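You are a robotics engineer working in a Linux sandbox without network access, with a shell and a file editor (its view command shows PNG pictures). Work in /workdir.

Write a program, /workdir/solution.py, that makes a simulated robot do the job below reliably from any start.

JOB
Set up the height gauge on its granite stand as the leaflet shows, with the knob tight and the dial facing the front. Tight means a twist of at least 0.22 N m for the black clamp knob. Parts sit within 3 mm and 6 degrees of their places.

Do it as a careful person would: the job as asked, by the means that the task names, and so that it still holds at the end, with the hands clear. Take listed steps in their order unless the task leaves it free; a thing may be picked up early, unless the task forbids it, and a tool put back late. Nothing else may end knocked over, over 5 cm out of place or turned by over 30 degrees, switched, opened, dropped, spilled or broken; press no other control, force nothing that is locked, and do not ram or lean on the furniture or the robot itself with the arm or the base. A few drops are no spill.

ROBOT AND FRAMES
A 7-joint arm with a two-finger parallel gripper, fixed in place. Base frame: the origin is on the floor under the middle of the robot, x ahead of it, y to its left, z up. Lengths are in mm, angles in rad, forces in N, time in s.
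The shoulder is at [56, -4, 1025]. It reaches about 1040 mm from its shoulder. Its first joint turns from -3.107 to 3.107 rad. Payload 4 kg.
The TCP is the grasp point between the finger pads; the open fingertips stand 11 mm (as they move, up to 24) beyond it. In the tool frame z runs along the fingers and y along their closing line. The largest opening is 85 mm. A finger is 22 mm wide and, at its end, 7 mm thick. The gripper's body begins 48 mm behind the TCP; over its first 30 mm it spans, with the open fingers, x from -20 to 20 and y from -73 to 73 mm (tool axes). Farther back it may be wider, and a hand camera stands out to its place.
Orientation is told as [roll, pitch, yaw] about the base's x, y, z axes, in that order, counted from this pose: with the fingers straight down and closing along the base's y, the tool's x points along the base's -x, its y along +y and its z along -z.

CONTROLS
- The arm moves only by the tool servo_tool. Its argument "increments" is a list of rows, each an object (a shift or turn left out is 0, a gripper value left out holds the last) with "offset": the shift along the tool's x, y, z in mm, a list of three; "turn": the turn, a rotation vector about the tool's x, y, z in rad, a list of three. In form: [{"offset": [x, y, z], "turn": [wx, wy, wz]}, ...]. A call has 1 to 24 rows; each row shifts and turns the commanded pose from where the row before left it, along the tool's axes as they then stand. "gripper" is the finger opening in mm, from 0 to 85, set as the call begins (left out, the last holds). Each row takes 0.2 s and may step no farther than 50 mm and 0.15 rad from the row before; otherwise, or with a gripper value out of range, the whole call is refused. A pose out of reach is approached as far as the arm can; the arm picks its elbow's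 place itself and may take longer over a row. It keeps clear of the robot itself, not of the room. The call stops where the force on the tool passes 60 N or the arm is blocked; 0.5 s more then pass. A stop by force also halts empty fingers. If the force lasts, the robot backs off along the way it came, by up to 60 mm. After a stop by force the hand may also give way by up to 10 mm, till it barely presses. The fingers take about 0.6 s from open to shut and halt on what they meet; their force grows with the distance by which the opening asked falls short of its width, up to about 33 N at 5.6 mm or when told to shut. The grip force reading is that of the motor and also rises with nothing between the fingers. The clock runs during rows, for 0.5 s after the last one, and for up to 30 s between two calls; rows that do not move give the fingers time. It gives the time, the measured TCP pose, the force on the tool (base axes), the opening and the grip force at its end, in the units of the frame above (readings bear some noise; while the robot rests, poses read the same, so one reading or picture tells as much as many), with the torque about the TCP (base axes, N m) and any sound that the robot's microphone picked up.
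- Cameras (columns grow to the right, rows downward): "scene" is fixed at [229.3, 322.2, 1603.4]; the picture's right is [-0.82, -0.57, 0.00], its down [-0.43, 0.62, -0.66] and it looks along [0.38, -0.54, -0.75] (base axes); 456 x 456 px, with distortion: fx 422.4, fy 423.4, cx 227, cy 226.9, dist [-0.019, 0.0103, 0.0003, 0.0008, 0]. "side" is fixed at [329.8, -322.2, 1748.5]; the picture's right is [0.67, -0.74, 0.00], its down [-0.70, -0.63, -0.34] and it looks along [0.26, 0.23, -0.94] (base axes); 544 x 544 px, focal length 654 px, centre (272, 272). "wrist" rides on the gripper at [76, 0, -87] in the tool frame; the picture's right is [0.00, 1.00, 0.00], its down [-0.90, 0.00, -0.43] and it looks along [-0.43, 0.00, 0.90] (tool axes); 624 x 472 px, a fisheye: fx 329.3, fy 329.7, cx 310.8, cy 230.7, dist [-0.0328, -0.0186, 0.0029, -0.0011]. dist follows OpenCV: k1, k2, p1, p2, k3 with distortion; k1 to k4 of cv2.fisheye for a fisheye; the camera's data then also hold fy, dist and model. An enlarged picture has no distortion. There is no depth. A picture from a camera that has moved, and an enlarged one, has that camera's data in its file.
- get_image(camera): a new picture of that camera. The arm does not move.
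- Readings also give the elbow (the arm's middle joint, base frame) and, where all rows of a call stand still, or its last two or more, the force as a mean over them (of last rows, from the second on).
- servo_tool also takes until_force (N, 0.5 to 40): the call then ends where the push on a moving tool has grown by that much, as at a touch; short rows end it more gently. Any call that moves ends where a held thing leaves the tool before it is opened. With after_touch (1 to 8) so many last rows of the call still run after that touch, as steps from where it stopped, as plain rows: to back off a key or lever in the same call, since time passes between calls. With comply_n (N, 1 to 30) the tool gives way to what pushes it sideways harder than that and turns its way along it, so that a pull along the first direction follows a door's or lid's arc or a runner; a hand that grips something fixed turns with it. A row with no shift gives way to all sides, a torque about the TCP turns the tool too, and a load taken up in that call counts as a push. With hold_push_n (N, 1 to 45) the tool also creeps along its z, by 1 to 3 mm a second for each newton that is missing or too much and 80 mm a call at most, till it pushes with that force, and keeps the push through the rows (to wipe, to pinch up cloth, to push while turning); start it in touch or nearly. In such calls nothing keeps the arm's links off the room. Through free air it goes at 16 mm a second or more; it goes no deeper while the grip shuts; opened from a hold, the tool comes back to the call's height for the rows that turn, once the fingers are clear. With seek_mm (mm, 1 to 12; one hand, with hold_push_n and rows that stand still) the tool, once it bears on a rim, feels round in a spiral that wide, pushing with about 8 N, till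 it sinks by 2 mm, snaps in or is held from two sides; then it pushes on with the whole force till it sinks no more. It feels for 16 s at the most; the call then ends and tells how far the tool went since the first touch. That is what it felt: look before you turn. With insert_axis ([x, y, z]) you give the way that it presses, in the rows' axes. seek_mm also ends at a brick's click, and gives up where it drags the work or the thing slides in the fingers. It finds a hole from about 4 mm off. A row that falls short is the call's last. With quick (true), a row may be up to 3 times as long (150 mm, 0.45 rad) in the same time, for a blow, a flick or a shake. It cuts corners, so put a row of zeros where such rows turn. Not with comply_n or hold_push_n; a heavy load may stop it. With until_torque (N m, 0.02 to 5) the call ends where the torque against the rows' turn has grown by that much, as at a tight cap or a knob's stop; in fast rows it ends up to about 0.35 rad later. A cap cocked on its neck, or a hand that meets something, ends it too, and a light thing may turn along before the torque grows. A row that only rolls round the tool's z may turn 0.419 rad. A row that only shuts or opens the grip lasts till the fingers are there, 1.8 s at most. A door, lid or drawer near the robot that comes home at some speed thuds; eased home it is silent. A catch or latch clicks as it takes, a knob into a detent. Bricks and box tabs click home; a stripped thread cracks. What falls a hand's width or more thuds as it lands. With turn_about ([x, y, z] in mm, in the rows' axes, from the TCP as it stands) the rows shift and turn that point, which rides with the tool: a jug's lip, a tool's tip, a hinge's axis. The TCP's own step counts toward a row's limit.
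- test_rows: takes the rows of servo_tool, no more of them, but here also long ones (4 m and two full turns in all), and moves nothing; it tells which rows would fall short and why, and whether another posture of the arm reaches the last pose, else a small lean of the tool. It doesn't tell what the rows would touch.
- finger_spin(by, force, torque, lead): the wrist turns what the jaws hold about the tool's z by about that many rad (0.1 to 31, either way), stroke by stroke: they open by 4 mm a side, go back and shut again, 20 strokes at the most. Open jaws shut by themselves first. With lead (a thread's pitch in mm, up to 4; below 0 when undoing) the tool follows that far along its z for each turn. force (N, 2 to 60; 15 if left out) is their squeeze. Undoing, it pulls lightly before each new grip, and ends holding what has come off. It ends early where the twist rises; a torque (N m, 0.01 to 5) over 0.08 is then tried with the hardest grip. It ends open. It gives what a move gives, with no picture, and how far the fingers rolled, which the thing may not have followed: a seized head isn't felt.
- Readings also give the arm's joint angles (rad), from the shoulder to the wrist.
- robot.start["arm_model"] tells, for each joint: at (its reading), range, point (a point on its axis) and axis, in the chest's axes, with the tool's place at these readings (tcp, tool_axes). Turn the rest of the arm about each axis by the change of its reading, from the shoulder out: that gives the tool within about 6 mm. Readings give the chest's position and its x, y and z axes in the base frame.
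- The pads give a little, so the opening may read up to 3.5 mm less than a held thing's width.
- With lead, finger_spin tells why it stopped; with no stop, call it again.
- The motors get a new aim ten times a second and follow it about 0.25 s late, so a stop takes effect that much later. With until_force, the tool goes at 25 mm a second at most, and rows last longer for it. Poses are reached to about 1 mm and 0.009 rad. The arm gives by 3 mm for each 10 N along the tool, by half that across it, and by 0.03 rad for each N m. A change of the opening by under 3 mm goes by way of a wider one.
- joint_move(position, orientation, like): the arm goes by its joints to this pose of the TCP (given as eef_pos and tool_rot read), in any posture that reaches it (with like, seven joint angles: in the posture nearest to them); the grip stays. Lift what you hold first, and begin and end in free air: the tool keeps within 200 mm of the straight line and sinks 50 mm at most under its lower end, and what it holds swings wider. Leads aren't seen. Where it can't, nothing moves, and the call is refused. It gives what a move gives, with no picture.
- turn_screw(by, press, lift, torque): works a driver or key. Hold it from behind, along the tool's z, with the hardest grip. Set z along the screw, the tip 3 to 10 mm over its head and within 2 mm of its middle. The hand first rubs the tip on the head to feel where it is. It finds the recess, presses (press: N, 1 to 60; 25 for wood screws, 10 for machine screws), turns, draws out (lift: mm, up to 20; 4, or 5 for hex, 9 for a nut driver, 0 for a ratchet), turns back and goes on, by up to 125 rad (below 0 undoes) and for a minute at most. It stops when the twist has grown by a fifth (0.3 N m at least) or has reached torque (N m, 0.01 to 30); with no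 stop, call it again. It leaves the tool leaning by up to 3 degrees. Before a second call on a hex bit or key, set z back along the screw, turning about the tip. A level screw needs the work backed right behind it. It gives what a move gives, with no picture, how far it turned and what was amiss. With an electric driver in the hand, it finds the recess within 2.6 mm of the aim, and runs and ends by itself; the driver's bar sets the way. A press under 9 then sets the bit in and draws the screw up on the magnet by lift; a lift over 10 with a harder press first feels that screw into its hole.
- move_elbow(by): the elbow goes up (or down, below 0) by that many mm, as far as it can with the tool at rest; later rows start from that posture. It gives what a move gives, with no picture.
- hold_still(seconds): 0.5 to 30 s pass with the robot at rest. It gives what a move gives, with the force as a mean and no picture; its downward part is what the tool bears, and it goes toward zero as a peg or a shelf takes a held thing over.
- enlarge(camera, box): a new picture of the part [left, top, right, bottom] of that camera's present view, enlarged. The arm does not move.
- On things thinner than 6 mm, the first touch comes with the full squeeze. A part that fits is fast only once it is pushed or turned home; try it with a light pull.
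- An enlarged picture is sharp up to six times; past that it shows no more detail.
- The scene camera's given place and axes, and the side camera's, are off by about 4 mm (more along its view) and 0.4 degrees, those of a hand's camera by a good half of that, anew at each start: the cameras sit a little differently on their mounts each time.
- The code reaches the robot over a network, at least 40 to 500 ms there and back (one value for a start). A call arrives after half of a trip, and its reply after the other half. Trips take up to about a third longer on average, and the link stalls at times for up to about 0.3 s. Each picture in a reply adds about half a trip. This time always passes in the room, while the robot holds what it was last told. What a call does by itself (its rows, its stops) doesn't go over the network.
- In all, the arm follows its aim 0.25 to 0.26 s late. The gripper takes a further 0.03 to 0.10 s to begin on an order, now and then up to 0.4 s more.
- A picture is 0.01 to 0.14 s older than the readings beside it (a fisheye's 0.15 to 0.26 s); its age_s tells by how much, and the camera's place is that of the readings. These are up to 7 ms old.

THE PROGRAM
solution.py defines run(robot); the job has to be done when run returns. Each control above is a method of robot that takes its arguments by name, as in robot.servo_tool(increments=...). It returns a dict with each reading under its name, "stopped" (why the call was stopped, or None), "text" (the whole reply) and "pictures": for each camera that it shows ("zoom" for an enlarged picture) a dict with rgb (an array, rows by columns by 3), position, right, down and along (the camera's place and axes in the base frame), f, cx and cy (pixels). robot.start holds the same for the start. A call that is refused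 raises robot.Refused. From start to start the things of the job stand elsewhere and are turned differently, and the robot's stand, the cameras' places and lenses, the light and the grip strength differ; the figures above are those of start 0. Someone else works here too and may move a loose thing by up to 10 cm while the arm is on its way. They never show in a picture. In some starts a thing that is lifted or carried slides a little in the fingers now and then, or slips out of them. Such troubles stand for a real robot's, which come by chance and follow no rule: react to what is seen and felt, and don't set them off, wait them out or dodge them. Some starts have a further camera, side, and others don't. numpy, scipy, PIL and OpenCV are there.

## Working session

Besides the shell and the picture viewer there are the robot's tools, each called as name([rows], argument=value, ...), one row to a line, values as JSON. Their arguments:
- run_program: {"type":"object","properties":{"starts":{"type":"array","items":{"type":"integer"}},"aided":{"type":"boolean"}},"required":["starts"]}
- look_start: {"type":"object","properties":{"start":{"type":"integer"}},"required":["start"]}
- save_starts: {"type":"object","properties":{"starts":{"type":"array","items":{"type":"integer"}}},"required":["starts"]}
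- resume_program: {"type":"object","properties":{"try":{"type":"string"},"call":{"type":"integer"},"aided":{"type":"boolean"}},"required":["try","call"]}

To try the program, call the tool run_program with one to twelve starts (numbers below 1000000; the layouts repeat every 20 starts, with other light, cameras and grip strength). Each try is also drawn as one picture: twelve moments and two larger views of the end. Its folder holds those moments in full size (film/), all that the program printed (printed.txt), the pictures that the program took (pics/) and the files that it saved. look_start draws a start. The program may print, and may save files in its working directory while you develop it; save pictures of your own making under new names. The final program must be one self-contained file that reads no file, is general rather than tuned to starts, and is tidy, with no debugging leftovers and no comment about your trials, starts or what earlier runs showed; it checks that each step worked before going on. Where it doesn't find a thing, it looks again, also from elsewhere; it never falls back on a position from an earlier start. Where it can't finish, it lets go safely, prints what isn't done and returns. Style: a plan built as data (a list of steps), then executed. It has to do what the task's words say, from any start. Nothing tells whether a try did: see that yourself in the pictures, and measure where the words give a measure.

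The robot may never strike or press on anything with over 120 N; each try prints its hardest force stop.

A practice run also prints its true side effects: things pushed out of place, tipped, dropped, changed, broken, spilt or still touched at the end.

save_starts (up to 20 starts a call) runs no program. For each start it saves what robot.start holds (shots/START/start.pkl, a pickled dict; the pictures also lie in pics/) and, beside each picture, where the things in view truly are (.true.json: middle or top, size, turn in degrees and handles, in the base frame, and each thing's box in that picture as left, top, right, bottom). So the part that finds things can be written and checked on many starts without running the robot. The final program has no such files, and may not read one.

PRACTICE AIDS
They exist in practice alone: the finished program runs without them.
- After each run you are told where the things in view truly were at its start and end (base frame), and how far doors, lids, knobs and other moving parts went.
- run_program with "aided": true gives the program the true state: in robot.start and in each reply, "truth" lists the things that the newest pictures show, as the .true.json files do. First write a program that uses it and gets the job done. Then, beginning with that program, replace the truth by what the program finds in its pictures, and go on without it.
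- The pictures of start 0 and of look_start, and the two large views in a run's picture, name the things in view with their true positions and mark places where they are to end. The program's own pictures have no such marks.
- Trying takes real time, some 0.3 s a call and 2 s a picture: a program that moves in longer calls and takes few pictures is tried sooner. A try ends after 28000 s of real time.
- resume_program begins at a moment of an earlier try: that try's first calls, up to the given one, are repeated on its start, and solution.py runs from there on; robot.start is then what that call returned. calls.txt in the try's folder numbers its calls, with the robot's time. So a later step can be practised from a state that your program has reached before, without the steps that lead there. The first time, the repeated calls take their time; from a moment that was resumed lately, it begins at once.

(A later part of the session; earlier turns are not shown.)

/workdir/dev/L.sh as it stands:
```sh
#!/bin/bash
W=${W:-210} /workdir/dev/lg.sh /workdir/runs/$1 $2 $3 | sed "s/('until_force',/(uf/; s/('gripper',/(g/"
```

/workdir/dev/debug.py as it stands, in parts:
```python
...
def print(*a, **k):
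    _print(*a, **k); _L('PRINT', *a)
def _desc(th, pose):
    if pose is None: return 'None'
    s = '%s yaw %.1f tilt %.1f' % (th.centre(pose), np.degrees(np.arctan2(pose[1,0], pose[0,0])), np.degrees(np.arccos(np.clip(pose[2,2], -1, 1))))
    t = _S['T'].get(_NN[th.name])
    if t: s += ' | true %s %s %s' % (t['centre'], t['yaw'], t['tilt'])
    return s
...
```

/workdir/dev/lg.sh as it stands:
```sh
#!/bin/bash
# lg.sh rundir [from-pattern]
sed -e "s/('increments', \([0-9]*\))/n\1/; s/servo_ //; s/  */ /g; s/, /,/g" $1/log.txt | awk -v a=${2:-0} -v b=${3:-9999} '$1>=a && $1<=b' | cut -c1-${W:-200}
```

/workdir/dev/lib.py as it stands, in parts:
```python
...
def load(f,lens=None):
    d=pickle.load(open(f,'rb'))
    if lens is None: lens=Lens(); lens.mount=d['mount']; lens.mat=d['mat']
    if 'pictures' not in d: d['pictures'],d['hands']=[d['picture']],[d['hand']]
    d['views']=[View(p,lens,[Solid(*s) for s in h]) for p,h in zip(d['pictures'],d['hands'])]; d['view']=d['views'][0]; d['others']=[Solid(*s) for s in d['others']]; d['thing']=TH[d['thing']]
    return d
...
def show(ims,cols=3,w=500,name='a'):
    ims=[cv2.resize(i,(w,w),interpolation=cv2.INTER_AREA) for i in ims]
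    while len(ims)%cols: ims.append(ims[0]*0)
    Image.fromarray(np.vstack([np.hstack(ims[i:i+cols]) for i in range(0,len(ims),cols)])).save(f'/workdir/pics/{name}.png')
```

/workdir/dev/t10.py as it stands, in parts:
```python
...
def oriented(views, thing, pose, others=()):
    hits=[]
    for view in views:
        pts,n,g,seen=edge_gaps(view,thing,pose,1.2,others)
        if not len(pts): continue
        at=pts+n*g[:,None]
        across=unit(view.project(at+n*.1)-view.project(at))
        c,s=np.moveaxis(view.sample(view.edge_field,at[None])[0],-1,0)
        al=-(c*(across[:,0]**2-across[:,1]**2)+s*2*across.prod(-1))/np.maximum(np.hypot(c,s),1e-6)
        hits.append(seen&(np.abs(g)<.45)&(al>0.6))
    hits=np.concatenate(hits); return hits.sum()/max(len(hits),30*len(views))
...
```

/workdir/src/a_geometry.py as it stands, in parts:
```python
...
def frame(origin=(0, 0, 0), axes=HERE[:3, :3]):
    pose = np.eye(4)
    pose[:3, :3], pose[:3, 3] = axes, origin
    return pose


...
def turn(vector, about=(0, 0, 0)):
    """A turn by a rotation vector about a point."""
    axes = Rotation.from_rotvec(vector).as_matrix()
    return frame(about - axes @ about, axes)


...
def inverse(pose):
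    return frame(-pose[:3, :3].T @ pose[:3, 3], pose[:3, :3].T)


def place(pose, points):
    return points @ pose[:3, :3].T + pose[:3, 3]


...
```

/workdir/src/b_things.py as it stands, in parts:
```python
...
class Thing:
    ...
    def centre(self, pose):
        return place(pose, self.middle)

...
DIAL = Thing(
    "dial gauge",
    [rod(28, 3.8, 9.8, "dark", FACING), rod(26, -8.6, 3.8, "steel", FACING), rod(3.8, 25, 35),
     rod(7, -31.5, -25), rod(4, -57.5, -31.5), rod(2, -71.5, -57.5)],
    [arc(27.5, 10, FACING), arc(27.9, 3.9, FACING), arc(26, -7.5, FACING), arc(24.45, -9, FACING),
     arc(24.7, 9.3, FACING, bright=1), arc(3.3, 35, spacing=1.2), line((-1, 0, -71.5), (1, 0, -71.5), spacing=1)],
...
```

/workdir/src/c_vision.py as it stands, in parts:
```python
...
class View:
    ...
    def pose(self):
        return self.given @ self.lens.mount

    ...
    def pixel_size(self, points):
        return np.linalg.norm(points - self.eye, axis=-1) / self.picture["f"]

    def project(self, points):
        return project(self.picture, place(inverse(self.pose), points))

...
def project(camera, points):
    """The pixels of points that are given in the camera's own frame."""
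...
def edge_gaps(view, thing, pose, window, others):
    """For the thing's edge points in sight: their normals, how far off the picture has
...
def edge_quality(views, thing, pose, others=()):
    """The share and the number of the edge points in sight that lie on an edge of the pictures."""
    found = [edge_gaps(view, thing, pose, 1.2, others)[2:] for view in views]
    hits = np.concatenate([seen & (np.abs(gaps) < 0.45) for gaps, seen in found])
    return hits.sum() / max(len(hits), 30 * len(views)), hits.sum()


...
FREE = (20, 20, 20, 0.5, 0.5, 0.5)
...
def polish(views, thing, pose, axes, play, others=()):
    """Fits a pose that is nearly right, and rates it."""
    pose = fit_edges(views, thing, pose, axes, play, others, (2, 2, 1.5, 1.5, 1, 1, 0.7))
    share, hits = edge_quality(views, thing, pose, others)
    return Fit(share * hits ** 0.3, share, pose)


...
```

```bash
cd /workdir; W=175 dev/L.sh 018_start52 66 84 | grep -v ">> " ; echo; W=175 dev/L.sh 018_start52 100 124 | grep -v ">> "; echo;  W=175 dev/L.sh 018_start52 572 642 | grep -v ">> "
```

```text
 66 124.9 fit granite stand 0.93 n 118 [543.58 -42.44 829.9 ] yaw 154.5 tilt 0.0 | true [543.0,-42.0,831.0] 155.0 0
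 67 127.4 . n4 p [556.8,-16.0,855.5] F [0.1,-0.3,-1.6] T [0.0,0.02,0.01] w 41.8 
 69 128.6 load 0.92 n 220 change [-0.01 -0.01 0.05] [0. 0.02 0. ] [556.72 -16.53 826.18] yaw 154.7 tilt 0.2 | true [557.0,-16.0,828.0] -25.0 0
 70 128.6 fit granite stand 0.97 n 129 [543.48 -42.76 829.9 ] yaw 154.6 tilt 0.1 | true [543.0,-42.0,831.0] 155.0 0
 70 128.6 settled in 0 from [-0.06 -0.19 -0.75] to [-0.06 -0.19 -0.75] [0. 0.22 0.13] aim off [-0. 0.53 0.72]
 71 132.1 . n9 (uf6) p [556.2,-14.8,820.1] F [0.3,-0.4,-2.2] T [0.0,0.02,0.03] w 41.8 
 72 133.0 . n1 p [556.4,-14.7,820.6] F [0.3,-0.5,-2.3] T [-0.01,0.0,0.0] w 41.8 
 73 133.8 . n1 p [556.8,-16.0,821.2] F [0.1,-0.1,-2.4] T [0.0,-0.02,0.01] w 41.8 
 73 133.8 settled in 2 from [-0.66 0.91 -0.65] to [-0.06 -0.29 0.45] [0. 0.22 0.13] aim off [ 0.56 -0.33 -0.09]
 74 136.0 . n8 (uf6) p [556.5,-16.3,817.9] F [0.1,0.4,-0.6] T [0.0,0.0,-0.04] w 41.8 STOP
 75 141.2 . n2 ('hold_push_n',10) ('seek_mm',4) ('insert_axis',[-0.0019999986666669333,0.0019999946666709335,0.9999960000053335]) p [556.7,-14.6,807.8] F [-0.7,-0.5,0.0] T [0.
 75 141.2 TEXT {'the tool went since the first touch': [0.1,1.8,-10.0]} stopped in row 2: it sank and bears again,or is held from two sides; the commanded pose i
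 75 141.2 << lower True cpu 0.0
 76 142.7 . n3 (g59.8) p [556.7,-14.6,807.8] F [-0.5,0.3,0.2] T [-0.02,0.01,0.01] w 60.1 
 77 144.4 . n5 p [556.1,-14.6,862.9] F [-0.3,0.6,-0.4] T [0.02,0.03,-0.02] w 60.1 
 79 145.6 fit granite stand 0.93 n 78 [543.34 -42.39 829.97] yaw 154.5 tilt 0.1 | true [543.0,-42.0,831.0] 155.0 0
 80 148.8 . n7 p [556.3,-15.5,967.8] F [0.0,-0.3,-0.3] T [0.0,0.02,-0.03] w 60.1 
 81 152.8 . n17 p [491.9,-4.9,963.4] F [0.2,0.3,-0.3] T [0.0,0.01,0.01] w 60.1 
 82 154.9 . n7 p [522.1,-7.0,862.8] F [0.0,0.6,-0.4] T [0.01,0.01,0.01] w 60.1 
 84 156.1 fit round anvil 0.95 n 210 [556.95 -14.92 778.52] yaw 154.7 tilt 0.7 | true [557.0,-15.0,780.0] -25.0 0

101 189.2 load 0.96 n 198 change [ 0.03 0.01 -0.06] [ 0.03 -0.02 -0. ] [ 527.64 -74.71 1012.87] yaw 154.9 tilt 0.2 | true [528.0,-74.0,1015.0] -39.0 0
102 189.2 fit granite stand 0.82 n 102 [543.42 -42.33 829.77] yaw 154.7 tilt 0.1 | true [543.0,-42.0,831.0] 155.0 0
102 189.2 settled in 0 from [-1.26 0.14 -0.04] to [-1.26 0.14 -0.04] [ 0.31 -0.07 0.27] aim off [1.21 0.35 0.28]
103 193.5 . n13 (uf6) p [528.4,-73.9,1012.5] F [0.1,-0.8,-3.4] T [-0.03,0.03,-0.02] w 31.8 
104 194.4 . n1 p [528.6,-75.3,1012.1] F [0.3,-0.2,-5.6] T [-0.01,0.01,-0.02] w 31.8 
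105 195.2 . n1 p [528.6,-75.1,1012.2] F [-0.1,0.0,-4.2] T [-0.01,0.01,0.03] w 31.8 
106 196.1 . n1 p [529.4,-73.8,1011.8] F [-0.7,0.1,-3.8] T [-0.01,0.01,0.02] w 31.8 
107 197.0 . n1 p [529.8,-74.9,1012.7] F [-1.1,-1.0,-4.1] T [-0.01,0.03,0.0] w 31.8 
107 197.0 settled in 4 from [-0.95 0.85 0.46] to [ 0.45 -0.15 0.66] [ 0.31 -0.07 -0.25] aim off [ 0.72 0.21 -0.63]
108 199.3 . n8 (uf6) p [529.2,-74.8,1004.5] F [0.0,0.4,-3.8] T [0.02,-0.02,0.0] w 31.8 
109 202.2 . n24 (uf6) p [529.1,-74.6,960.1] F [-0.4,2.4,-3.6] T [0.09,0.0,-0.02] w 31.8 STOP
110 211.1 . n2 ('hold_push_n',10) ('seek_mm',4) ('insert_axis',[0.008999878500492074,0.0049997766689033225,0.9999470008056616]) p [528.2,-72.6,880.2] F [0.7,0.4,-4.0] T [0.08,
110 211.1 TEXT {'the tool went since the first touch': [-1.1,1.5,-76.8]} 
110 211.1 << lower True cpu 0.0
111 212.5 . n3 (g49.8) p [528.2,-72.6,880.2] F [-0.9,-0.5,-0.6] T [-0.01,-0.01,0.02] w 49.7 
112 214.2 . n5 p [527.8,-71.4,934.7] F [0.2,-0.8,-0.2] T [0.01,0.0,-0.05] w 49.7 
114 215.4 fit granite stand 0.84 n 123 [543.12 -42.7 829.61] yaw 154.6 tilt 0.1 | true [543.0,-42.0,831.0] 155.0 0
115 218.1 . n7 p [484.1,-66.5,1009.9] F [0.6,0.7,-0.5] T [0.02,0.01,-0.02] w 49.7 
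117 219.3 FIT FAILED brass sleeve 0.20 n 19 [528.87 -73.44 832.48] yaw 154.5 tilt 2.3 | true [529.0,-74.0,832.0] -39.0 0
118 221.6 . n6 p [486.6,-67.2,1075.8] F [-0.5,-0.3,-0.4] T [0.0,-0.02,0.0] w 49.7 
121 226.6 . n14 p [463.0,-52.5,1035.3] F [-0.8,-0.8,-0.3] T [0.03,0.03,0.01] w 49.7 
122 230.1 . n14 p [441.6,-37.5,996.4] F [0.4,-0.3,-0.5] T [0.0,0.01,0.0] w 49.7 
124 231.3 recognise brass sleeve 2 share 0.90 merit 3.68 [530.96 -75.57 830.39] yaw 3.6 tilt 2.1 | true [529.0,-74.0,832.0] -39.0 0 cpu 0.7
124 231.3 << plan_move cost 7.90 w 32 pick [529.47 -74.67 877.54 -0.02 -0.03 2.59] [492.22 0.02 0.86 -0.41] to 0.0 [528.12 -74.32 830.67] yaw 154.6 tilt 0.1 cpu 8.3

572 1231.6 . n5 p [550.9,-29.3,986.0] F [-0.2,-0.5,-2.1] T [0.04,0.01,0.02] w 34.3 
574 1232.8 load 0.98 n 172 change [-0.01 0. 0.04] [-0. 0.04 0.04] [541.77 -48.16 969.69] yaw 154.0 tilt 0.1 | true [542.0,-48.0,971.0] 154.0 0
575 1232.8 fit granite stand 0.96 n 77 [542.99 -42.72 829.12] yaw 154.5 tilt 0.1 | true [543.0,-42.0,831.0] 155.0 0
575 1232.8 settled in 0 from [ 0.7 -1.22 -0.44] to [ 0.7 -1.22 -0.44] [ 0.02 0.21 -0.37] aim off [-1.01 1.52 0.38]
576 1237.1 . n13 (uf6) p [550.2,-28.7,938.5] F [0.5,-0.3,-1.5] T [0.06,0.02,0.01] w 34.3 
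577 1238.0 . n1 p [550.4,-28.7,938.4] F [-0.2,-0.1,-3.0] T [0.03,0.0,-0.01] w 34.3 
578 1238.9 . n1 p [551.0,-27.3,937.3] F [-0.9,-0.3,-1.4] T [0.05,-0.05,-0.01] w 34.3 
579 1239.7 . n1 p [549.8,-27.7,938.0] F [-0.3,-1.2,-1.9] T [0.05,-0.01,0.03] w 34.3 
580 1240.6 . n1 p [549.8,-27.8,937.8] F [0.5,0.8,-1.6] T [0.03,-0.04,-0.01] w 34.3 
580 1240.6 settled in 4 from [-0.09 -0.58 0.56] to [-0.4 0.28 -0.14] [ 0.02 0.21 -0.37] aim off [-0.07 -0. -0.14]
581 1243.0 . n8 (uf6) p [550.5,-28.1,929.7] F [0.8,-0.6,-2.2] T [0.06,-0.07,0.0] w 34.3 
582 1244.9 . n6 (uf6) p [550.4,-28.0,913.2] F [0.1,-0.2,-2.0] T [0.03,-0.01,-0.03] w 34.3 STOP
582 1244.9 << lower True cpu 0.0
583 1246.4 . n3 (g52.3) p [550.4,-28.0,913.3] F [-1.2,-0.1,0.2] T [0.03,-0.01,0.0] w 52.4 
584 1248.1 . n5 p [551.7,-24.9,968.8] F [0.1,0.1,0.3] T [0.05,-0.01,0.0] w 52.4 
586 1249.3 fit granite stand 0.96 n 109 [543.28 -42.67 829.12] yaw 154.5 tilt 0.1 | true [543.0,-42.0,831.0] 155.0 0
587 1253.3 . n14 p [539.3,-35.0,1000.3] F [-0.1,0.1,-0.3] T [0.01,-0.02,0.02] w 52.4 
588 1256.8 . n14 p [526.8,-44.6,1032.1] F [-0.4,0.4,0.1] T [-0.01,0.02,0.0] w 52.4 
590 1257.9 fit blue arm 0.98 n 196 [541.96 -46.39 895.48] yaw 154.6 tilt 3.0 | true [542.0,-46.0,897.0] 155.0 2
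591 1262.8 . n18 p [376.3,-290.7,831.0] F [0.5,0.3,-0.3] T [-0.02,-0.01,0.01] w 52.4 
593 1263.9 fit black knob 0.97 n 118 [ 395.6 -307.29 749.78] yaw -7.2 tilt 0.0 | true [396.0,-307.0,751.0] -90.0 0
593 1263.9 << plan_move cost 0.04 w 34 pick [ 395.6 -307.28 766.76 -0. -0. 2.53] [457.89 0. 0.59 0.13] to 0.0 [528.26 -74.14 926.87] yaw 154.5 tilt 0.1 cpu 0.1
594 1265.8 . n3 (g52.0) p [376.6,-290.5,831.3] F [0.7,0.0,0.4] T [0.01,-0.01,-0.02] w 52.4 
595 1267.5 . n5 p [394.7,-308.3,820.3] F [0.7,-1.0,0.3] T [-0.01,0.0,-0.02] w 52.4 
597 1268.6 fit black knob 0.97 n 128 [ 395.81 -307.42 749.74] yaw 129.7 tilt 0.0 | true [396.0,-307.0,751.0] -90.0 0
598 1270.4 . n3 p [395.0,-307.2,806.2] F [-0.6,-0.3,0.2] T [-0.01,0.0,0.03] w 52.4 
598 1270.4 settled in 0 from [-0.79 0.21 -0.52] to [-0.79 0.21 -0.52] [ 0.08 -0.39 -0.07] aim off [ 0.79 -0.21 0.52]
599 1273.1 . n10 (uf6) p [395.2,-308.1,765.6] F [-0.2,-0.3,-0.3] T [0.01,0.0,0.01] w 52.4 
600 1274.0 . n1 p [395.5,-307.5,766.3] F [0.7,-0.1,-0.1] T [-0.02,0.01,-0.01] w 52.4 
600 1274.0 settled in 1 from [-0.6 -0.69 -1.12] to [-0.3 -0.09 -0.42] [ 0.08 -0.39 -0.07] aim off [0.61 0.44 0.99]
601 1275.5 . n3 (g0.0) p [395.7,-307.5,766.5] F [1.6,0.0,1.1] T [-0.01,0.03,0.02] w 33.7 
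602 1276.6 . n2 (uf15) p [395.3,-307.1,775.0] F [0.7,-0.2,-0.3] T [-0.02,-0.03,-0.03] w 33.7 
604 1277.8 load 0.89 n 116 change [-1.12 -0.14 0.12] [-0.01 -0.17 0. ] [ 394.7 -307.06 757.53] yaw 129.6 tilt 0.4 | true [395.0,-307.0,759.0] -90.0 0
605 1281.2 . n9 p [396.0,-307.0,844.1] F [0.1,0.2,-0.9] T [-0.01,-0.02,0.0] w 33.7 
606 1284.9 . n15 p [466.5,-183.1,918.9] F [-0.1,0.1,-0.3] T [0.02,-0.01,-0.01] w 33.7 
607 1288.2 . n13 p [529.9,-74.1,986.8] F [-0.3,0.9,0.1] T [0.01,0.02,-0.02] w 33.7 
609 1289.4 load 0.91 n 118 change [-0.13 -0.05 0.22] [-0. -0.02 0. ] [529.08 -74.45 969.61] yaw 154.4 tilt 0.2 | true [529.0,-74.0,971.0] -65.0 0
610 1289.4 fit granite stand 0.98 n 80 [543.26 -42.66 829.05] yaw 154.5 tilt 0.0 | true [543.0,-42.0,831.0] 155.0 0
610 1289.4 settled in 0 from [0.33 0.32 0.8 ] to [0.33 0.32 0.8 ] [ 0.22 0.12 -0.14] aim off [-0.5 -0.05 -0.93]
611 1292.8 . n9 (uf6) p [530.1,-74.6,950.5] F [0.2,1.5,-0.3] T [0.0,0.0,0.02] w 33.7 
612 1293.8 . n1 p [529.4,-74.9,950.7] F [-0.6,0.2,-0.9] T [0.0,-0.05,-0.01] w 33.7 
612 1293.8 settled in 1 from [ 0.57 0.13 -0.4 ] to [-0.13 -0.17 -0.2 ] [ 0.24 0.23 -0.14] aim off [-0.39 0.39 0.27]
613 1296.2 . n8 (uf6) p [529.7,-74.9,947.5] F [-0.5,0.0,-0.6] T [0.01,0.04,0.04] w 33.7 STOP
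614 1303.6 . n2 ('hold_push_n',10) ('seek_mm',4) ('insert_axis',[-0.0019999986666669337,0.002999989500013025,0.9999935000130417]) p [528.0,-76.2,944.0] F [0.7,-1.3,0.0] T [-0.
614 1303.6 TEXT {'the tool went since the first touch': [-1.4,-2.0,0.1]} stopped in row 2: it sank and bears again,or is held from two sides; the commanded pose i
614 1303.6 << lower True cpu 0.0
615 1326.7 . finger ('by',6) ('force',25) ('torque',0.32) ('lead',1.25) p [528.0,-76.2,942.1] F [-0.6,0.6,-0.6] T [0.0,0.0,0.04] w 50.1 
615 1326.7 TEXT {'fingers rolled': 6.004,'strokes': 3} 
616 1328.2 . n3 (g68.1) p [528.0,-76.2,942.1] F [-0.1,0.5,0.3] T [0.02,0.01,-0.01] w 68.4 
617 1329.9 . n5 p [527.7,-76.7,998.4] F [0.7,0.4,0.3] T [0.0,0.02,0.0] w 68.4 
619 1331.1 fit granite stand 0.96 n 67 [544.39 -45.44 829.01] yaw 152.3 tilt 0.1 | true [544.0,-45.0,831.0] 152.0 0
620 1336.1 . n19 p [512.6,-74.0,999.9] F [-0.3,-0.6,0.1] T [-0.02,-0.01,0.0] w 68.4 
621 1340.6 . n19 p [499.8,-71.4,1004.1] F [-0.2,-0.2,-0.3] T [-0.01,0.0,-0.02] w 68.4 
623 1341.8 fit black knob 0.99 n 121 [528.14 -77.01 925.59] yaw 155.1 tilt 0.5 | true [528.0,-76.0,927.0] -47.0 0
624 1343.7 . n3 (g52.0) p [499.8,-71.3,1004.2] F [-0.8,0.4,0.2] T [0.0,-0.02,-0.01] w 52.2 
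625 1345.3 . n5 p [528.1,-77.3,997.1] F [0.1,0.1,-0.6] T [-0.02,0.01,0.01] w 52.2 
627 1346.5 fit black knob 0.92 n 123 [527.35 -76.75 925.54] yaw 0.0 tilt 0.0 | true [528.0,-76.0,927.0] -47.0 0
628 1348.2 . n3 p [526.7,-77.7,982.2] F [-0.5,0.2,-0.7] T [-0.01,-0.01,0.02] w 52.2 
628 1348.2 settled in 0 from [-0.62 -0.96 -0.32] to [-0.62 -0.96 -0.32] [-0.11 0.05 0.13] aim off [0.62 0.96 0.32]
629 1351.1 . n11 (uf6) p [527.1,-76.7,943.3] F [-0.1,0.4,0.3] T [-0.01,0.01,0.0] w 52.2 
629 1351.1 settled in 0 from [-0.24 0.05 0.78] to [-0.24 0.05 0.78] [-0.11 0.05 0.13] aim off [ 0.24 -0.05 -0.78]
630 1352.6 . n3 (g0.0) p [527.2,-76.2,943.5] F [-0.6,2.6,0.1] T [0.01,0.01,0.0] w 34.1 
631 1417.6 . finger ('by',31) ('force',25) ('torque',0.32) ('lead',1.25) p [528.0,-76.9,941.3] F [0.5,0.9,-0.5] T [0.0,0.02,0.0] w 50.7 
631 1417.6 TEXT {'fingers rolled': 16.057,'strokes': 6} 
632 1478.7 . finger ('by',31) ('force',25) ('torque',0.32) ('lead',1.25) p [527.6,-75.8,940.2] F [1.0,-0.2,-0.9] T [-0.03,-0.01,-0.01] w 50.7 
632 1478.7 TEXT {'fingers rolled': 12.566,'strokes': 5} 
633 1516.4 . finger ('by',31) ('force',25) ('torque',0.32) ('lead',1.25) p [527.9,-76.9,939.8] F [-0.2,-0.6,-0.6] T [0.04,0.01,0.02] w 50.7 STOP
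633 1516.4 TEXT {'fingers rolled': 3.351,'strokes': 4} the twist at the wrist rose to the torque asked for
634 1517.9 . n3 (g68.7) p [527.9,-76.9,939.8] F [-0.2,-0.1,-0.1] T [-0.01,0.0,0.04] w 68.8 
635 1519.6 . n5 p [527.7,-77.6,995.1] F [-0.4,0.7,1.4] T [0.01,0.0,0.04] w 68.8 
636 1523.8 . n17 p [501.5,-72.2,1002.4] F [0.7,-0.1,-0.1] T [0.01,-0.01,-0.03] w 68.8 
638 1525.0 fit black knob 0.98 n 119 [528.14 -76.91 919.38] yaw 0.0 tilt 0.4 | true [528.0,-76.0,921.0] -104.0 0
639 1528.1 . n9 p [513.8,-23.6,1089.0] F [0.5,0.4,-0.5] T [0.02,0.02,0.03] w 68.8 
641 1529.3 fit granite stand 0.93 n 85 [544.14 -45.94 829.09] yaw 152.1 tilt 0.1 | true [544.0,-45.0,831.0] 152.0 0
642 1529.3 fit blue arm 0.95 n 126 [542.41 -50.18 896.13] yaw 151.8 tilt 0.1 | true [542.0,-49.0,898.0] 152.0 0
```

```bash
cd /workdir; cat dev/mont.py; python dev/mont.py pics/a.png 2 900 runs/018_start52/f{648,678,701,722,755,840,939,970}_gauge_exa.jpg; grep -a "recognise dial" runs/018_start52/log.txt | tr -s ' ' | cut -c1-170
```

```text
import sys
from PIL import Image, ImageDraw
def mont(files,out,cols=3,n=None):
    ims=[Image.open(f).convert('RGB') for f in files]
    w=n or max(i.width for i in ims); h=max(int(i.height*w/i.width) for i in ims) if n else max(i.height for i in ims)
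    rows=(len(ims)+cols-1)//cols
    M=Image.new('RGB',(cols*w,rows*h))
    for k,i in enumerate(ims):
        if n: i=i.resize((w,int(i.height*w/i.width)),Image.LANCZOS)
        ImageDraw.Draw(i).text((3,3),files[k].split('/')[-1],fill=(255,255,0))
        M.paste(i,((k%cols)*w,(k//cols)*h))
    M.save(out)
if __name__=='__main__':
    mont(sys.argv[4:],sys.argv[1],int(sys.argv[2]),int(sys.argv[3]) or None)
 14 15.2 recognise dial gauge 1 share 0.68 merit 2.98 [ 652.69 -173.5 746.38] yaw -73.4 tilt 89.6 | true [638.0, -195.0, 749.0] -174.0 90 cpu 2.8
648 1541.3 recognise dial gauge 2 share 0.78 merit 4.28 [ 638.75 -195.75 748.65] yaw -174.4 tilt 91.7 | true [638.0, -195.0, 749.0] -174.0 90 cpu 3.2
678 1602.1 recognise dial gauge 2 share 0.74 merit 4.42 [ 629.86 -244.56 747.92] yaw 179.6 tilt 90.0 | true [629.0, -244.0, 749.0] 180.0 90 cpu 12.3
701 1666.8 recognise dial gauge 2 share 0.70 merit 3.78 [ 657.2 -229.91 748.08] yaw -75.4 tilt 90.7 | true [637.0, -253.0, 749.0] 174.0 90 cpu 6.6
722 1728.4 recognise dial gauge 2 share 0.80 merit 4.48 [ 637.1 -255.25 748.62] yaw 171.7 tilt 90.0 | true [637.0, -255.0, 749.0] 172.0 90 cpu 3.6
755 1815.1 recognise dial gauge 2 share 0.74 merit 4.56 [ 414.78 -216.67 747.77] yaw -0.0 tilt 89.8 | true [414.0, -216.0, 749.0] 0.0 90 cpu 5.2
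840 2045.2 recognise dial gauge 2 share 0.71 merit 3.03 [541.07 -16.17 918.69] yaw -146.0 tilt 89.3 | true [564.0, -18.0, 919.0] 134.0 90 cpu 18.4
939 2248.4 recognise dial gauge 2 share 0.75 merit 4.08 [561.57 142.03 748.65] yaw -130.4 tilt 91.0 | true [560.0, 141.0, 749.0] -127.0 90 cpu 4.1
970 2322.6 recognise dial gauge 2 share 0.77 merit 4.29 [659.02 173.98 747.9 ] yaw 29.5 tilt 89.5 | true [658.0, 174.0, 749.0] 30.0 90 cpu 4.0
1002 2412.0 recognise dial gauge 2 share 0.78 merit 4.29 [560.22 118.95 747.38] yaw -175.1 tilt 90.6 | true [560.0, 119.0, 749.0] -175.0 90 cpu 3.8
```

View /workdir/pics/a.png

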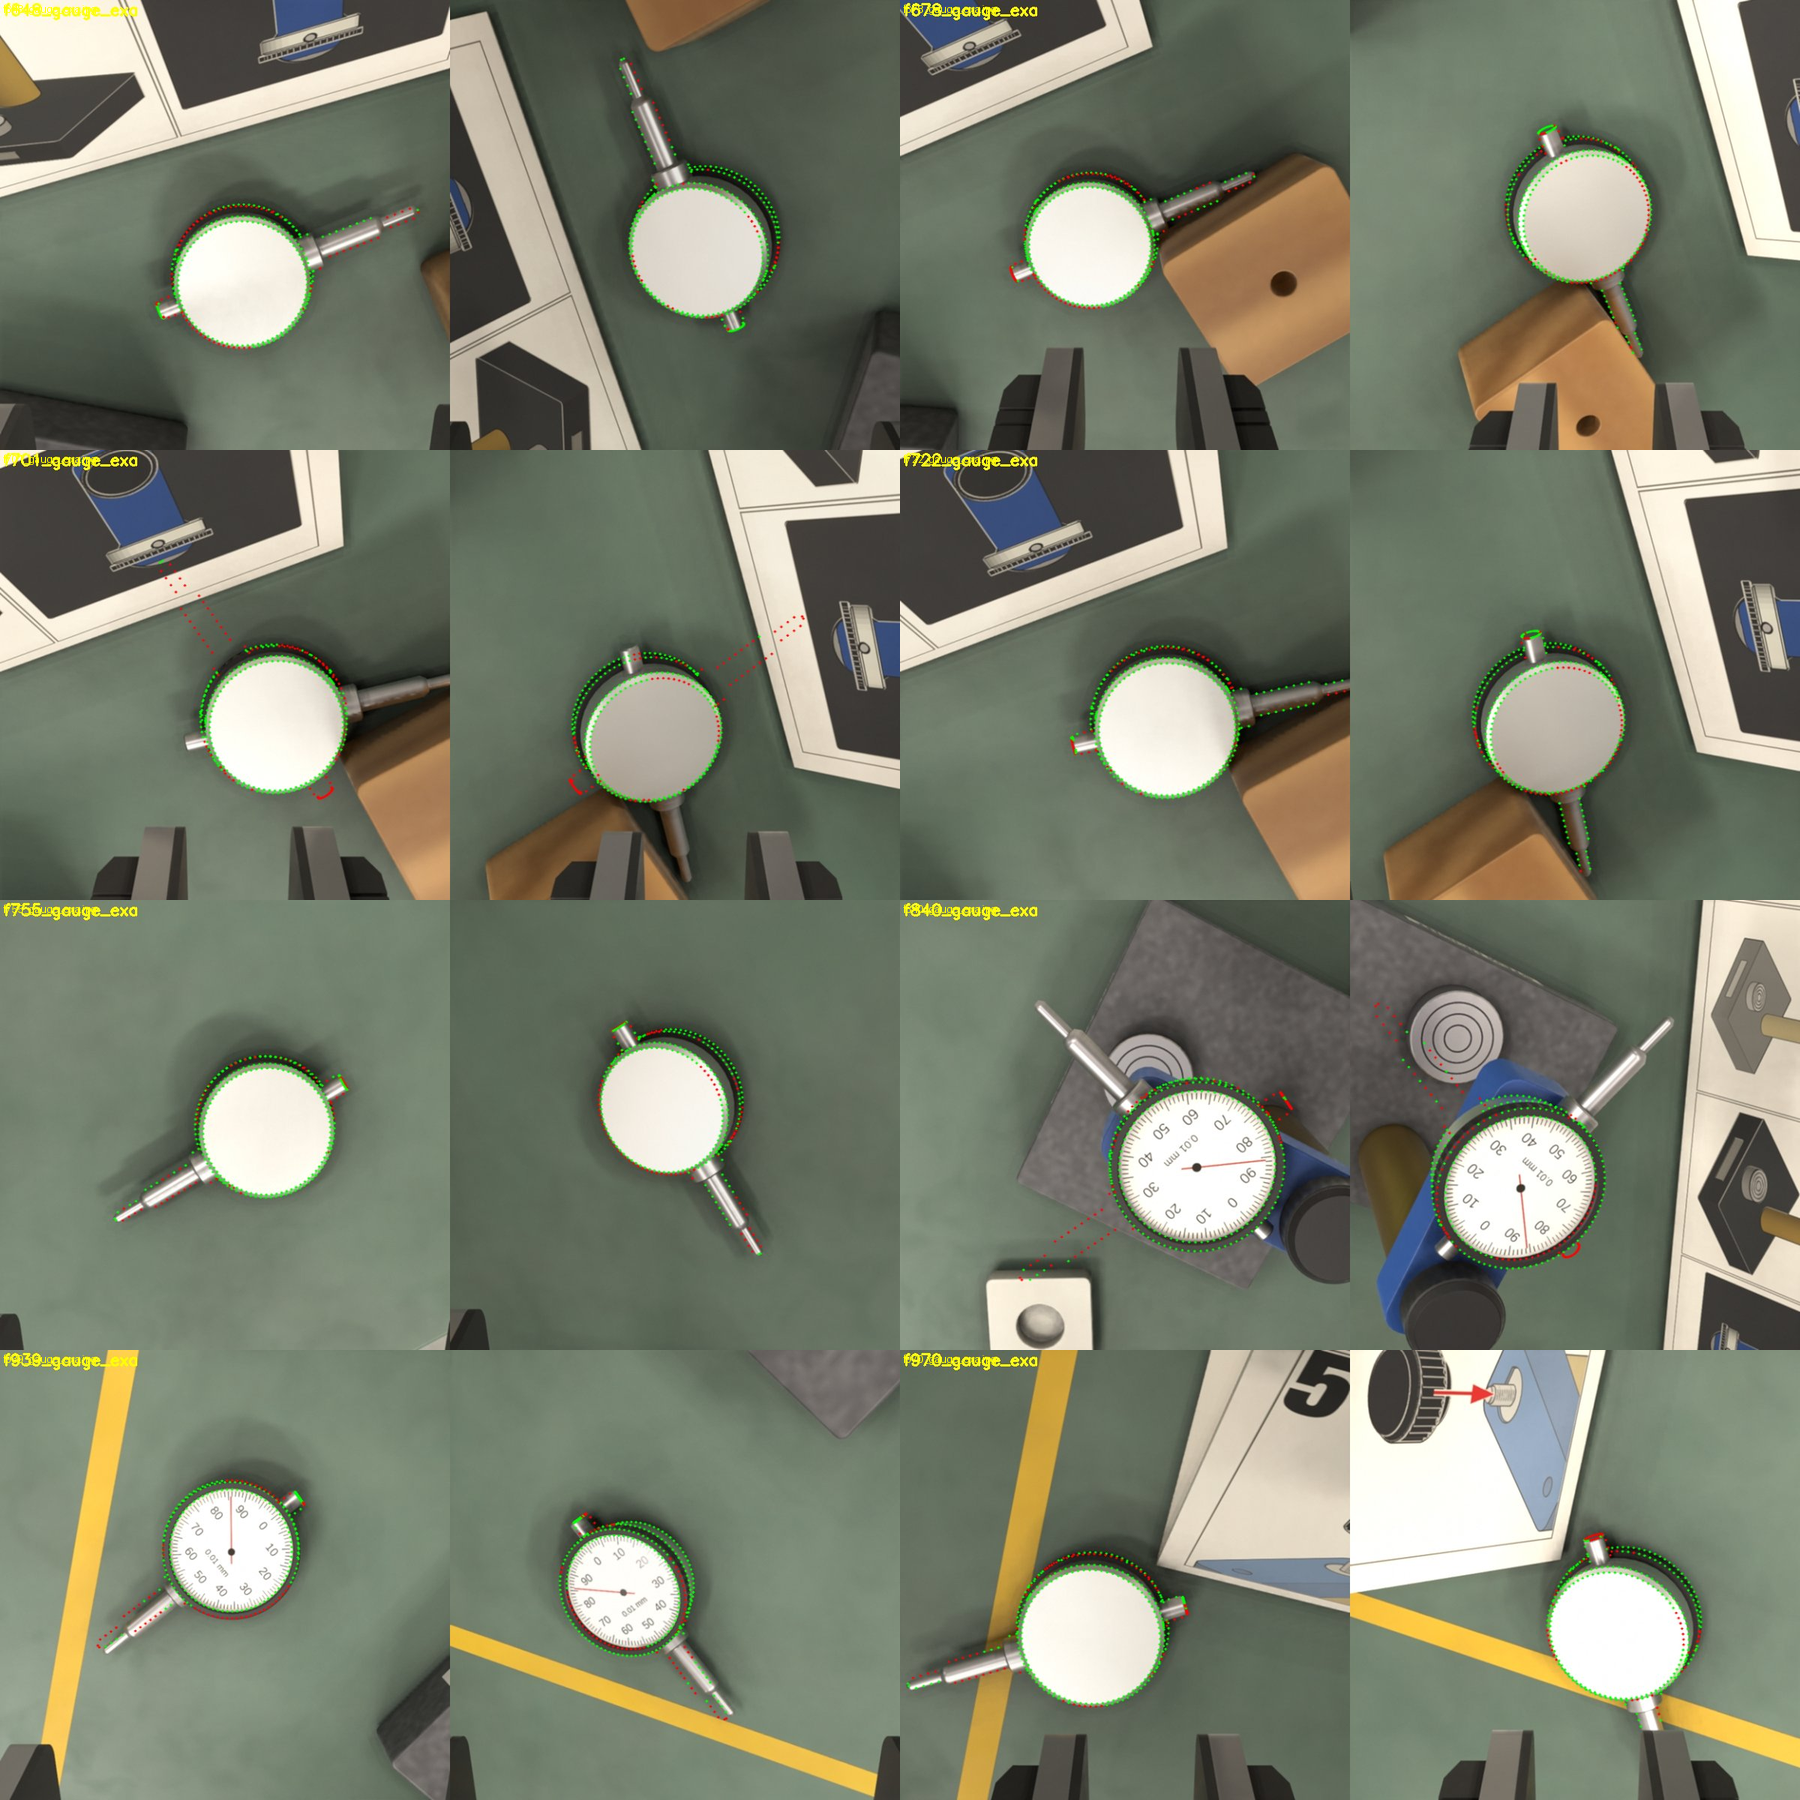

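```bash
cd /workdir; cat > dev/t13.py <<'EOF'
exec(open('/workdir/dev/lib.py').read())
ims=[]
for n,k in ((648,0),(648,1),(755,0),(755,1),(939,0),(840,1)):
    d=load(f'/workdir/runs/018_start52/f{n}_gauge_exa.pkl'); v=d['views'][k]; pose=d['pose']
    if n==840: pose=pose@turn(Y*0)
    im=np.array(v.picture['rgb']); print(im.shape, v.pixel_size(pose[:3,3]))
    c=v.project(place(pose,np.array([[0,0,-18. if n!=840 else 0]])))[0]; r=60/v.pixel_size(pose[:3,3])
    M=np.array([[600/2/r,0,300-c[0]*300/r],[0,300/r,300-c[1]*300/r]])
    ims.append(cv2.warpAffine(im,M,(600,600),flags=cv2.INTER_CUBIC))
show(ims,3,600)
EOF
python dev/t13.py
```

```text
(624, 624, 3) 0.2821858686139155
(624, 624, 3) 0.2718421776883519
(624, 624, 3) 0.28807535626035574
(624, 624, 3) 0.28519900743389376
(624, 624, 3) 0.30570609180854136
(624, 624, 3) 0.23526296843374525
```

View /workdir/pics/a.png

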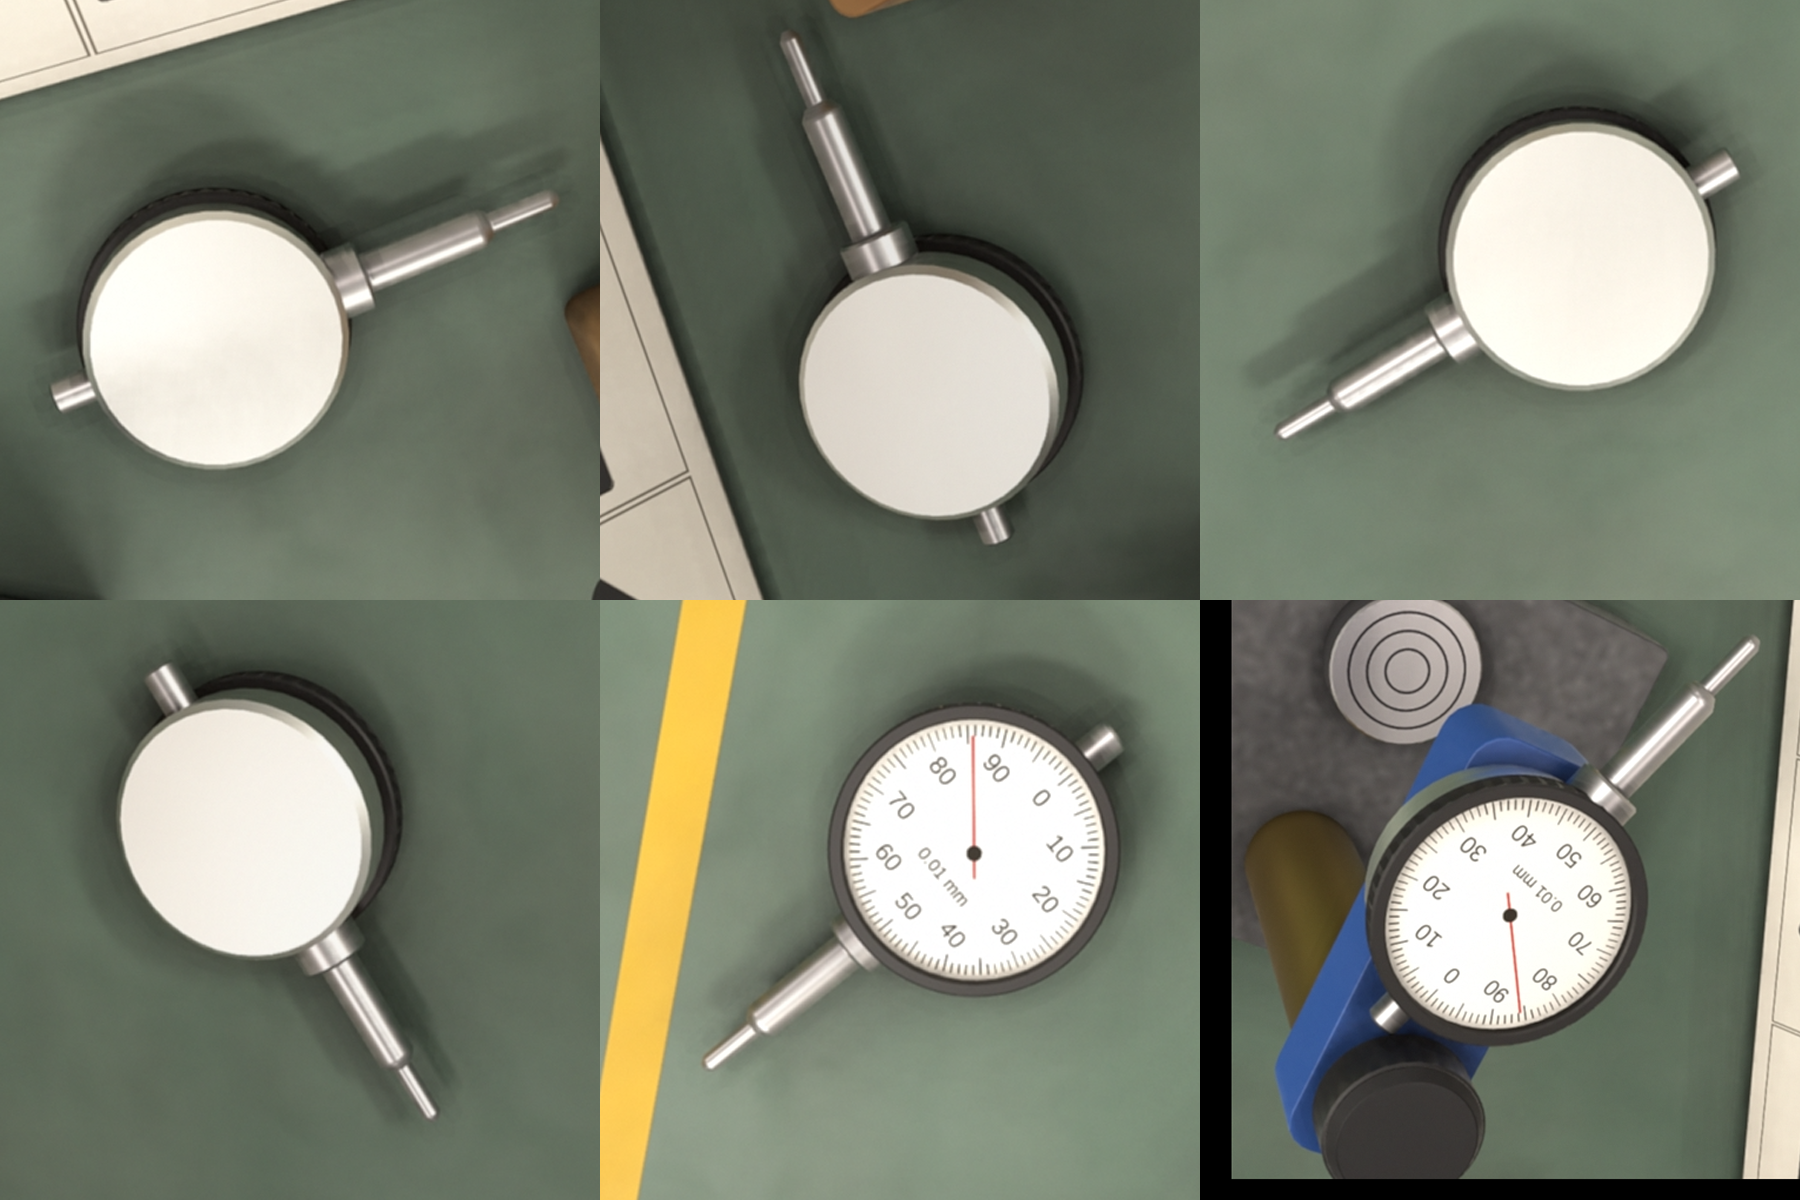

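```bash
cd /workdir; for d in runs/01[3-8]*; do echo $d $(ls $d/*.pkl 2>/dev/null | wc -l) $(ls $d/*gauge*.pkl 2>/dev/null | xargs -n1 basename 2>/dev/null | tr '\n' ' '); done; ls runs/018_start52/pics | head -5; ls runs/018_start52/pics | wc -l; cat runs/018_start52/pics/$(ls runs/018_start52/pics | grep json | sed -n 20p) | head -30; du -sh runs; df -h /workdir | tail -1
```

```text
runs/013_start21 1
runs/013_start27 1
runs/014_start21 0
runs/014_start27 0
runs/015_start21 6
runs/015_start27 6
runs/016_start21 43 f014_gauge_rec.pkl f167_gauge_fit.pkl f171_gauge_fit.pkl f179_gauge_fit.pkl f184_gauge_fit.pkl
runs/017_start40 0
runs/017_start42 0
runs/017_start43 0
runs/017_start44 0
runs/017_start45 0
runs/018_start40 2
runs/018_start52 10 f1002_gauge_exa.pkl f648_gauge_exa.pkl f678_gauge_exa.pkl f701_gauge_exa.pkl f722_gauge_exa.pkl f755_gauge_exa.pkl f840_gauge_exa.pkl f939_gauge_exa.pkl f970_gauge_exa.pkl
000_scene.json
000_scene.png
000_side.json
000_side.png
000_wrist.json
430
{"position": [472.0, 56.6, 1077.8], "right": [0.9537, -0.0629, 0.2942], "down": [-0.1879, -0.8881, 0.4194], "along": [0.2349, -0.4553, -0.8588], "f": 778.5, "cx": 367.1, "cy": 421.9, "age_s": 0.236}942M	runs
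/dev/vda        252G  2.4G   79G   3% /
```

```bash
cd /workdir; cat > dev/t14.py <<'EOF'
exec(open('/workdir/dev/lib.py').read())
# good dial poses, then per-group gaps for different chroma gains
def boost(v,k):
    s=cv2.GaussianBlur(v.rgb,(0,0),1.0); g=s.mean(2,keepdims=True)
    c=cv2.GaussianBlur(s-g,(0,0),1.0) if k>1 else s-g
    v.smooth=g+k*c; v.__dict__.pop('edge_field',None)
groups={'bezel':lambda p:(np.hypot(p[:,0],p[:,2])>27)&(p[:,1]<-3)&(np.hypot(p[:,0],p[:,2])<28.2),
 'stem':lambda p:(p[:,2]<-31.6)&(p[:,2]>-57.5),'tip':lambda p:(p[:,2]<-57.5)&(p[:,2]>-71),'collar':lambda p:(p[:,2]<-25)&(p[:,2]>-31.5)&(np.hypot(p[:,0],p[:,1])<7.1)&(np.hypot(p[:,0],p[:,1])>6.9),
 'cap':lambda p:(p[:,2]>28.3)&(p[:,2]<34.9),'capend':lambda p:p[:,2]>34.9}
for n in (648,678,722,755,970,1002):
    d=load(f'/workdir/runs/018_start52/f{n}_gauge_exa.pkl'); out=[]
    for k in (1,2.5,4,6):
        for v in d['views']: boost(v,k)
        pose=polish(d['views'],DIAL,d['pose'],frame(DIAL.centre(d['pose'])),FREE,d['others']).pose
        s={g:[] for g in groups}
        for v in d['views']:
            p,nn,g,seen=edge_gaps(v,DIAL,pose,1.2,d['others']); l=place(inverse(pose),p); ln=nn@pose[:3,:3]
            for name,f in groups.items():
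                m=f(l); out_dir=np.sign((ln*l*[1,1,0]).sum(1)) if name not in('capend','bezel') else np.sign((ln*l).sum(1))
                s[name]+=list((g*out_dir)[m&seen])
        print(n,k,'%.2f'%edge_quality(d['views'],DIAL,pose,d['others'])[0],' '.join('%s %+.2f/%.2f'%(g,np.median(x),np.mean(np.abs(x)<.45)) for g,x in s.items() if x), 'yaw %.1f'%np.degrees(np.arctan2(pose[1,0],pose[0,0])), d['T']['dial gauge']['yaw'])
EOF
python dev/t14.py
```

```text
648 1 0.78 bezel +0.22/0.67 stem -0.00/0.90 tip -0.85/0.25 collar -0.03/0.88 cap -0.42/0.60 capend -0.08/0.89 yaw -174.4 -174.0
648 2.5 0.78 bezel +0.19/0.67 stem -0.01/0.90 tip -0.86/0.25 collar -0.02/0.88 cap -0.43/0.60 capend -0.12/0.84 yaw -174.4 -174.0
648 4 0.79 bezel +0.19/0.67 stem -0.01/0.90 tip -0.86/0.25 collar -0.02/0.88 cap -0.45/0.60 capend -0.12/0.84 yaw -174.4 -174.0
648 6 0.79 bezel +0.19/0.68 stem -0.01/0.90 tip -0.87/0.31 collar -0.02/0.88 cap -0.49/0.40 capend -0.14/0.87 yaw -174.4 -174.0
678 1 0.74 bezel +0.33/0.68 stem -0.05/0.83 tip +0.04/0.62 collar -0.04/1.00 cap -1.14/0.00 capend -0.27/0.53 yaw 179.6 180.0
678 2.5 0.75 bezel +0.34/0.68 stem -0.06/0.84 tip -0.01/0.69 collar -0.02/0.83 cap -1.18/0.17 capend -0.27/0.52 yaw 179.6 180.0
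678 4 0.75 bezel +0.34/0.66 stem -0.06/0.81 tip -0.01/0.69 collar -0.02/0.83 cap -1.17/0.33 capend -0.28/0.52 yaw 179.6 180.0
678 6 0.75 bezel +0.33/0.66 stem -0.05/0.81 tip -0.03/0.69 collar -0.02/0.83 cap -0.80/0.33 capend -0.38/0.50 yaw 179.6 180.0
722 1 0.80 bezel +0.25/0.70 stem -0.01/1.00 tip -0.06/0.71 collar +0.00/1.00 cap -0.36/0.57 capend -0.19/0.67 yaw 171.7 172.0
722 2.5 0.81 bezel +0.24/0.71 stem -0.01/1.00 tip -0.05/0.79 collar +0.00/1.00 cap -0.33/0.67 capend -0.19/0.68 yaw 171.7 172.0
722 4 0.82 bezel +0.25/0.71 stem -0.01/1.00 tip -0.06/0.79 collar +0.01/1.00 cap -1.07/0.43 capend -0.17/0.68 yaw 171.7 172.0
722 6 0.83 bezel +0.24/0.73 stem -0.02/1.00 tip -0.05/0.79 collar +0.03/1.00 cap -1.04/0.43 capend -0.18/0.67 yaw 171.6 172.0
755 1 0.74 bezel +0.34/0.68 stem -0.08/0.64 tip -0.73/0.20 collar -0.04/0.83 cap -0.52/0.50 capend -0.35/0.55 yaw -0.0 0.0
755 2.5 0.75 bezel +0.29/0.56 stem -0.12/0.67 tip -0.71/0.47 collar -0.06/1.00 cap -0.12/0.75 capend -0.36/0.57 yaw -0.3 0.0
755 4 0.75 bezel +0.26/0.58 stem -0.13/0.67 tip -0.71/0.43 collar -0.22/1.00 cap -0.03/0.60 capend -0.33/0.59 yaw -0.3 0.0
755 6 0.73 bezel +0.24/0.58 stem -0.28/0.60 tip -0.85/0.29 collar -0.13/1.00 cap +0.21/0.67 capend -0.37/0.57 yaw -0.6 0.0
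970 1 0.77 bezel +0.19/0.69 stem -0.55/0.39 tip +0.08/0.57 collar -0.24/1.00 cap -0.37/0.50 capend -0.36/0.43 yaw 29.5 30.0
970 2.5 0.78 bezel +0.17/0.69 stem -0.45/0.38 tip +0.03/0.57 collar -0.22/1.00 cap -0.36/0.50 capend -0.41/0.45 yaw 29.6 30.0
970 4 0.78 bezel +0.16/0.70 stem -0.25/0.50 tip -0.02/0.57 collar -0.16/1.00 cap -0.37/0.50 capend -0.37/0.46 yaw 29.6 30.0
970 6 0.76 bezel +0.20/0.69 stem -0.38/0.47 tip -0.03/0.57 collar -0.16/0.80 cap -0.37/0.50 capend -0.33/0.43 yaw 29.6 30.0
1002 1 0.78 bezel +0.14/0.80 stem -0.81/0.48 tip -0.24/0.50 collar +0.04/1.00 cap -0.52/0.50 capend -0.11/0.77 yaw -175.1 -175.0
1002 2.5 0.80 bezel +0.17/0.80 stem -0.89/0.43 tip -0.36/0.54 collar +0.02/0.83 cap -0.74/0.43 capend -0.09/0.78 yaw -175.1 -175.0
1002 4 0.81 bezel +0.19/0.81 stem -0.97/0.42 tip -0.46/0.50 collar +0.02/1.00 cap -0.47/0.50 capend -0.09/0.79 yaw -175.2 -175.0
1002 6 0.81 bezel +0.22/0.81 stem -1.04/0.40 tip -0.51/0.44 collar +0.03/1.00 cap -0.46/0.50 capend -0.19/0.82 yaw -175.3 -175.0
```

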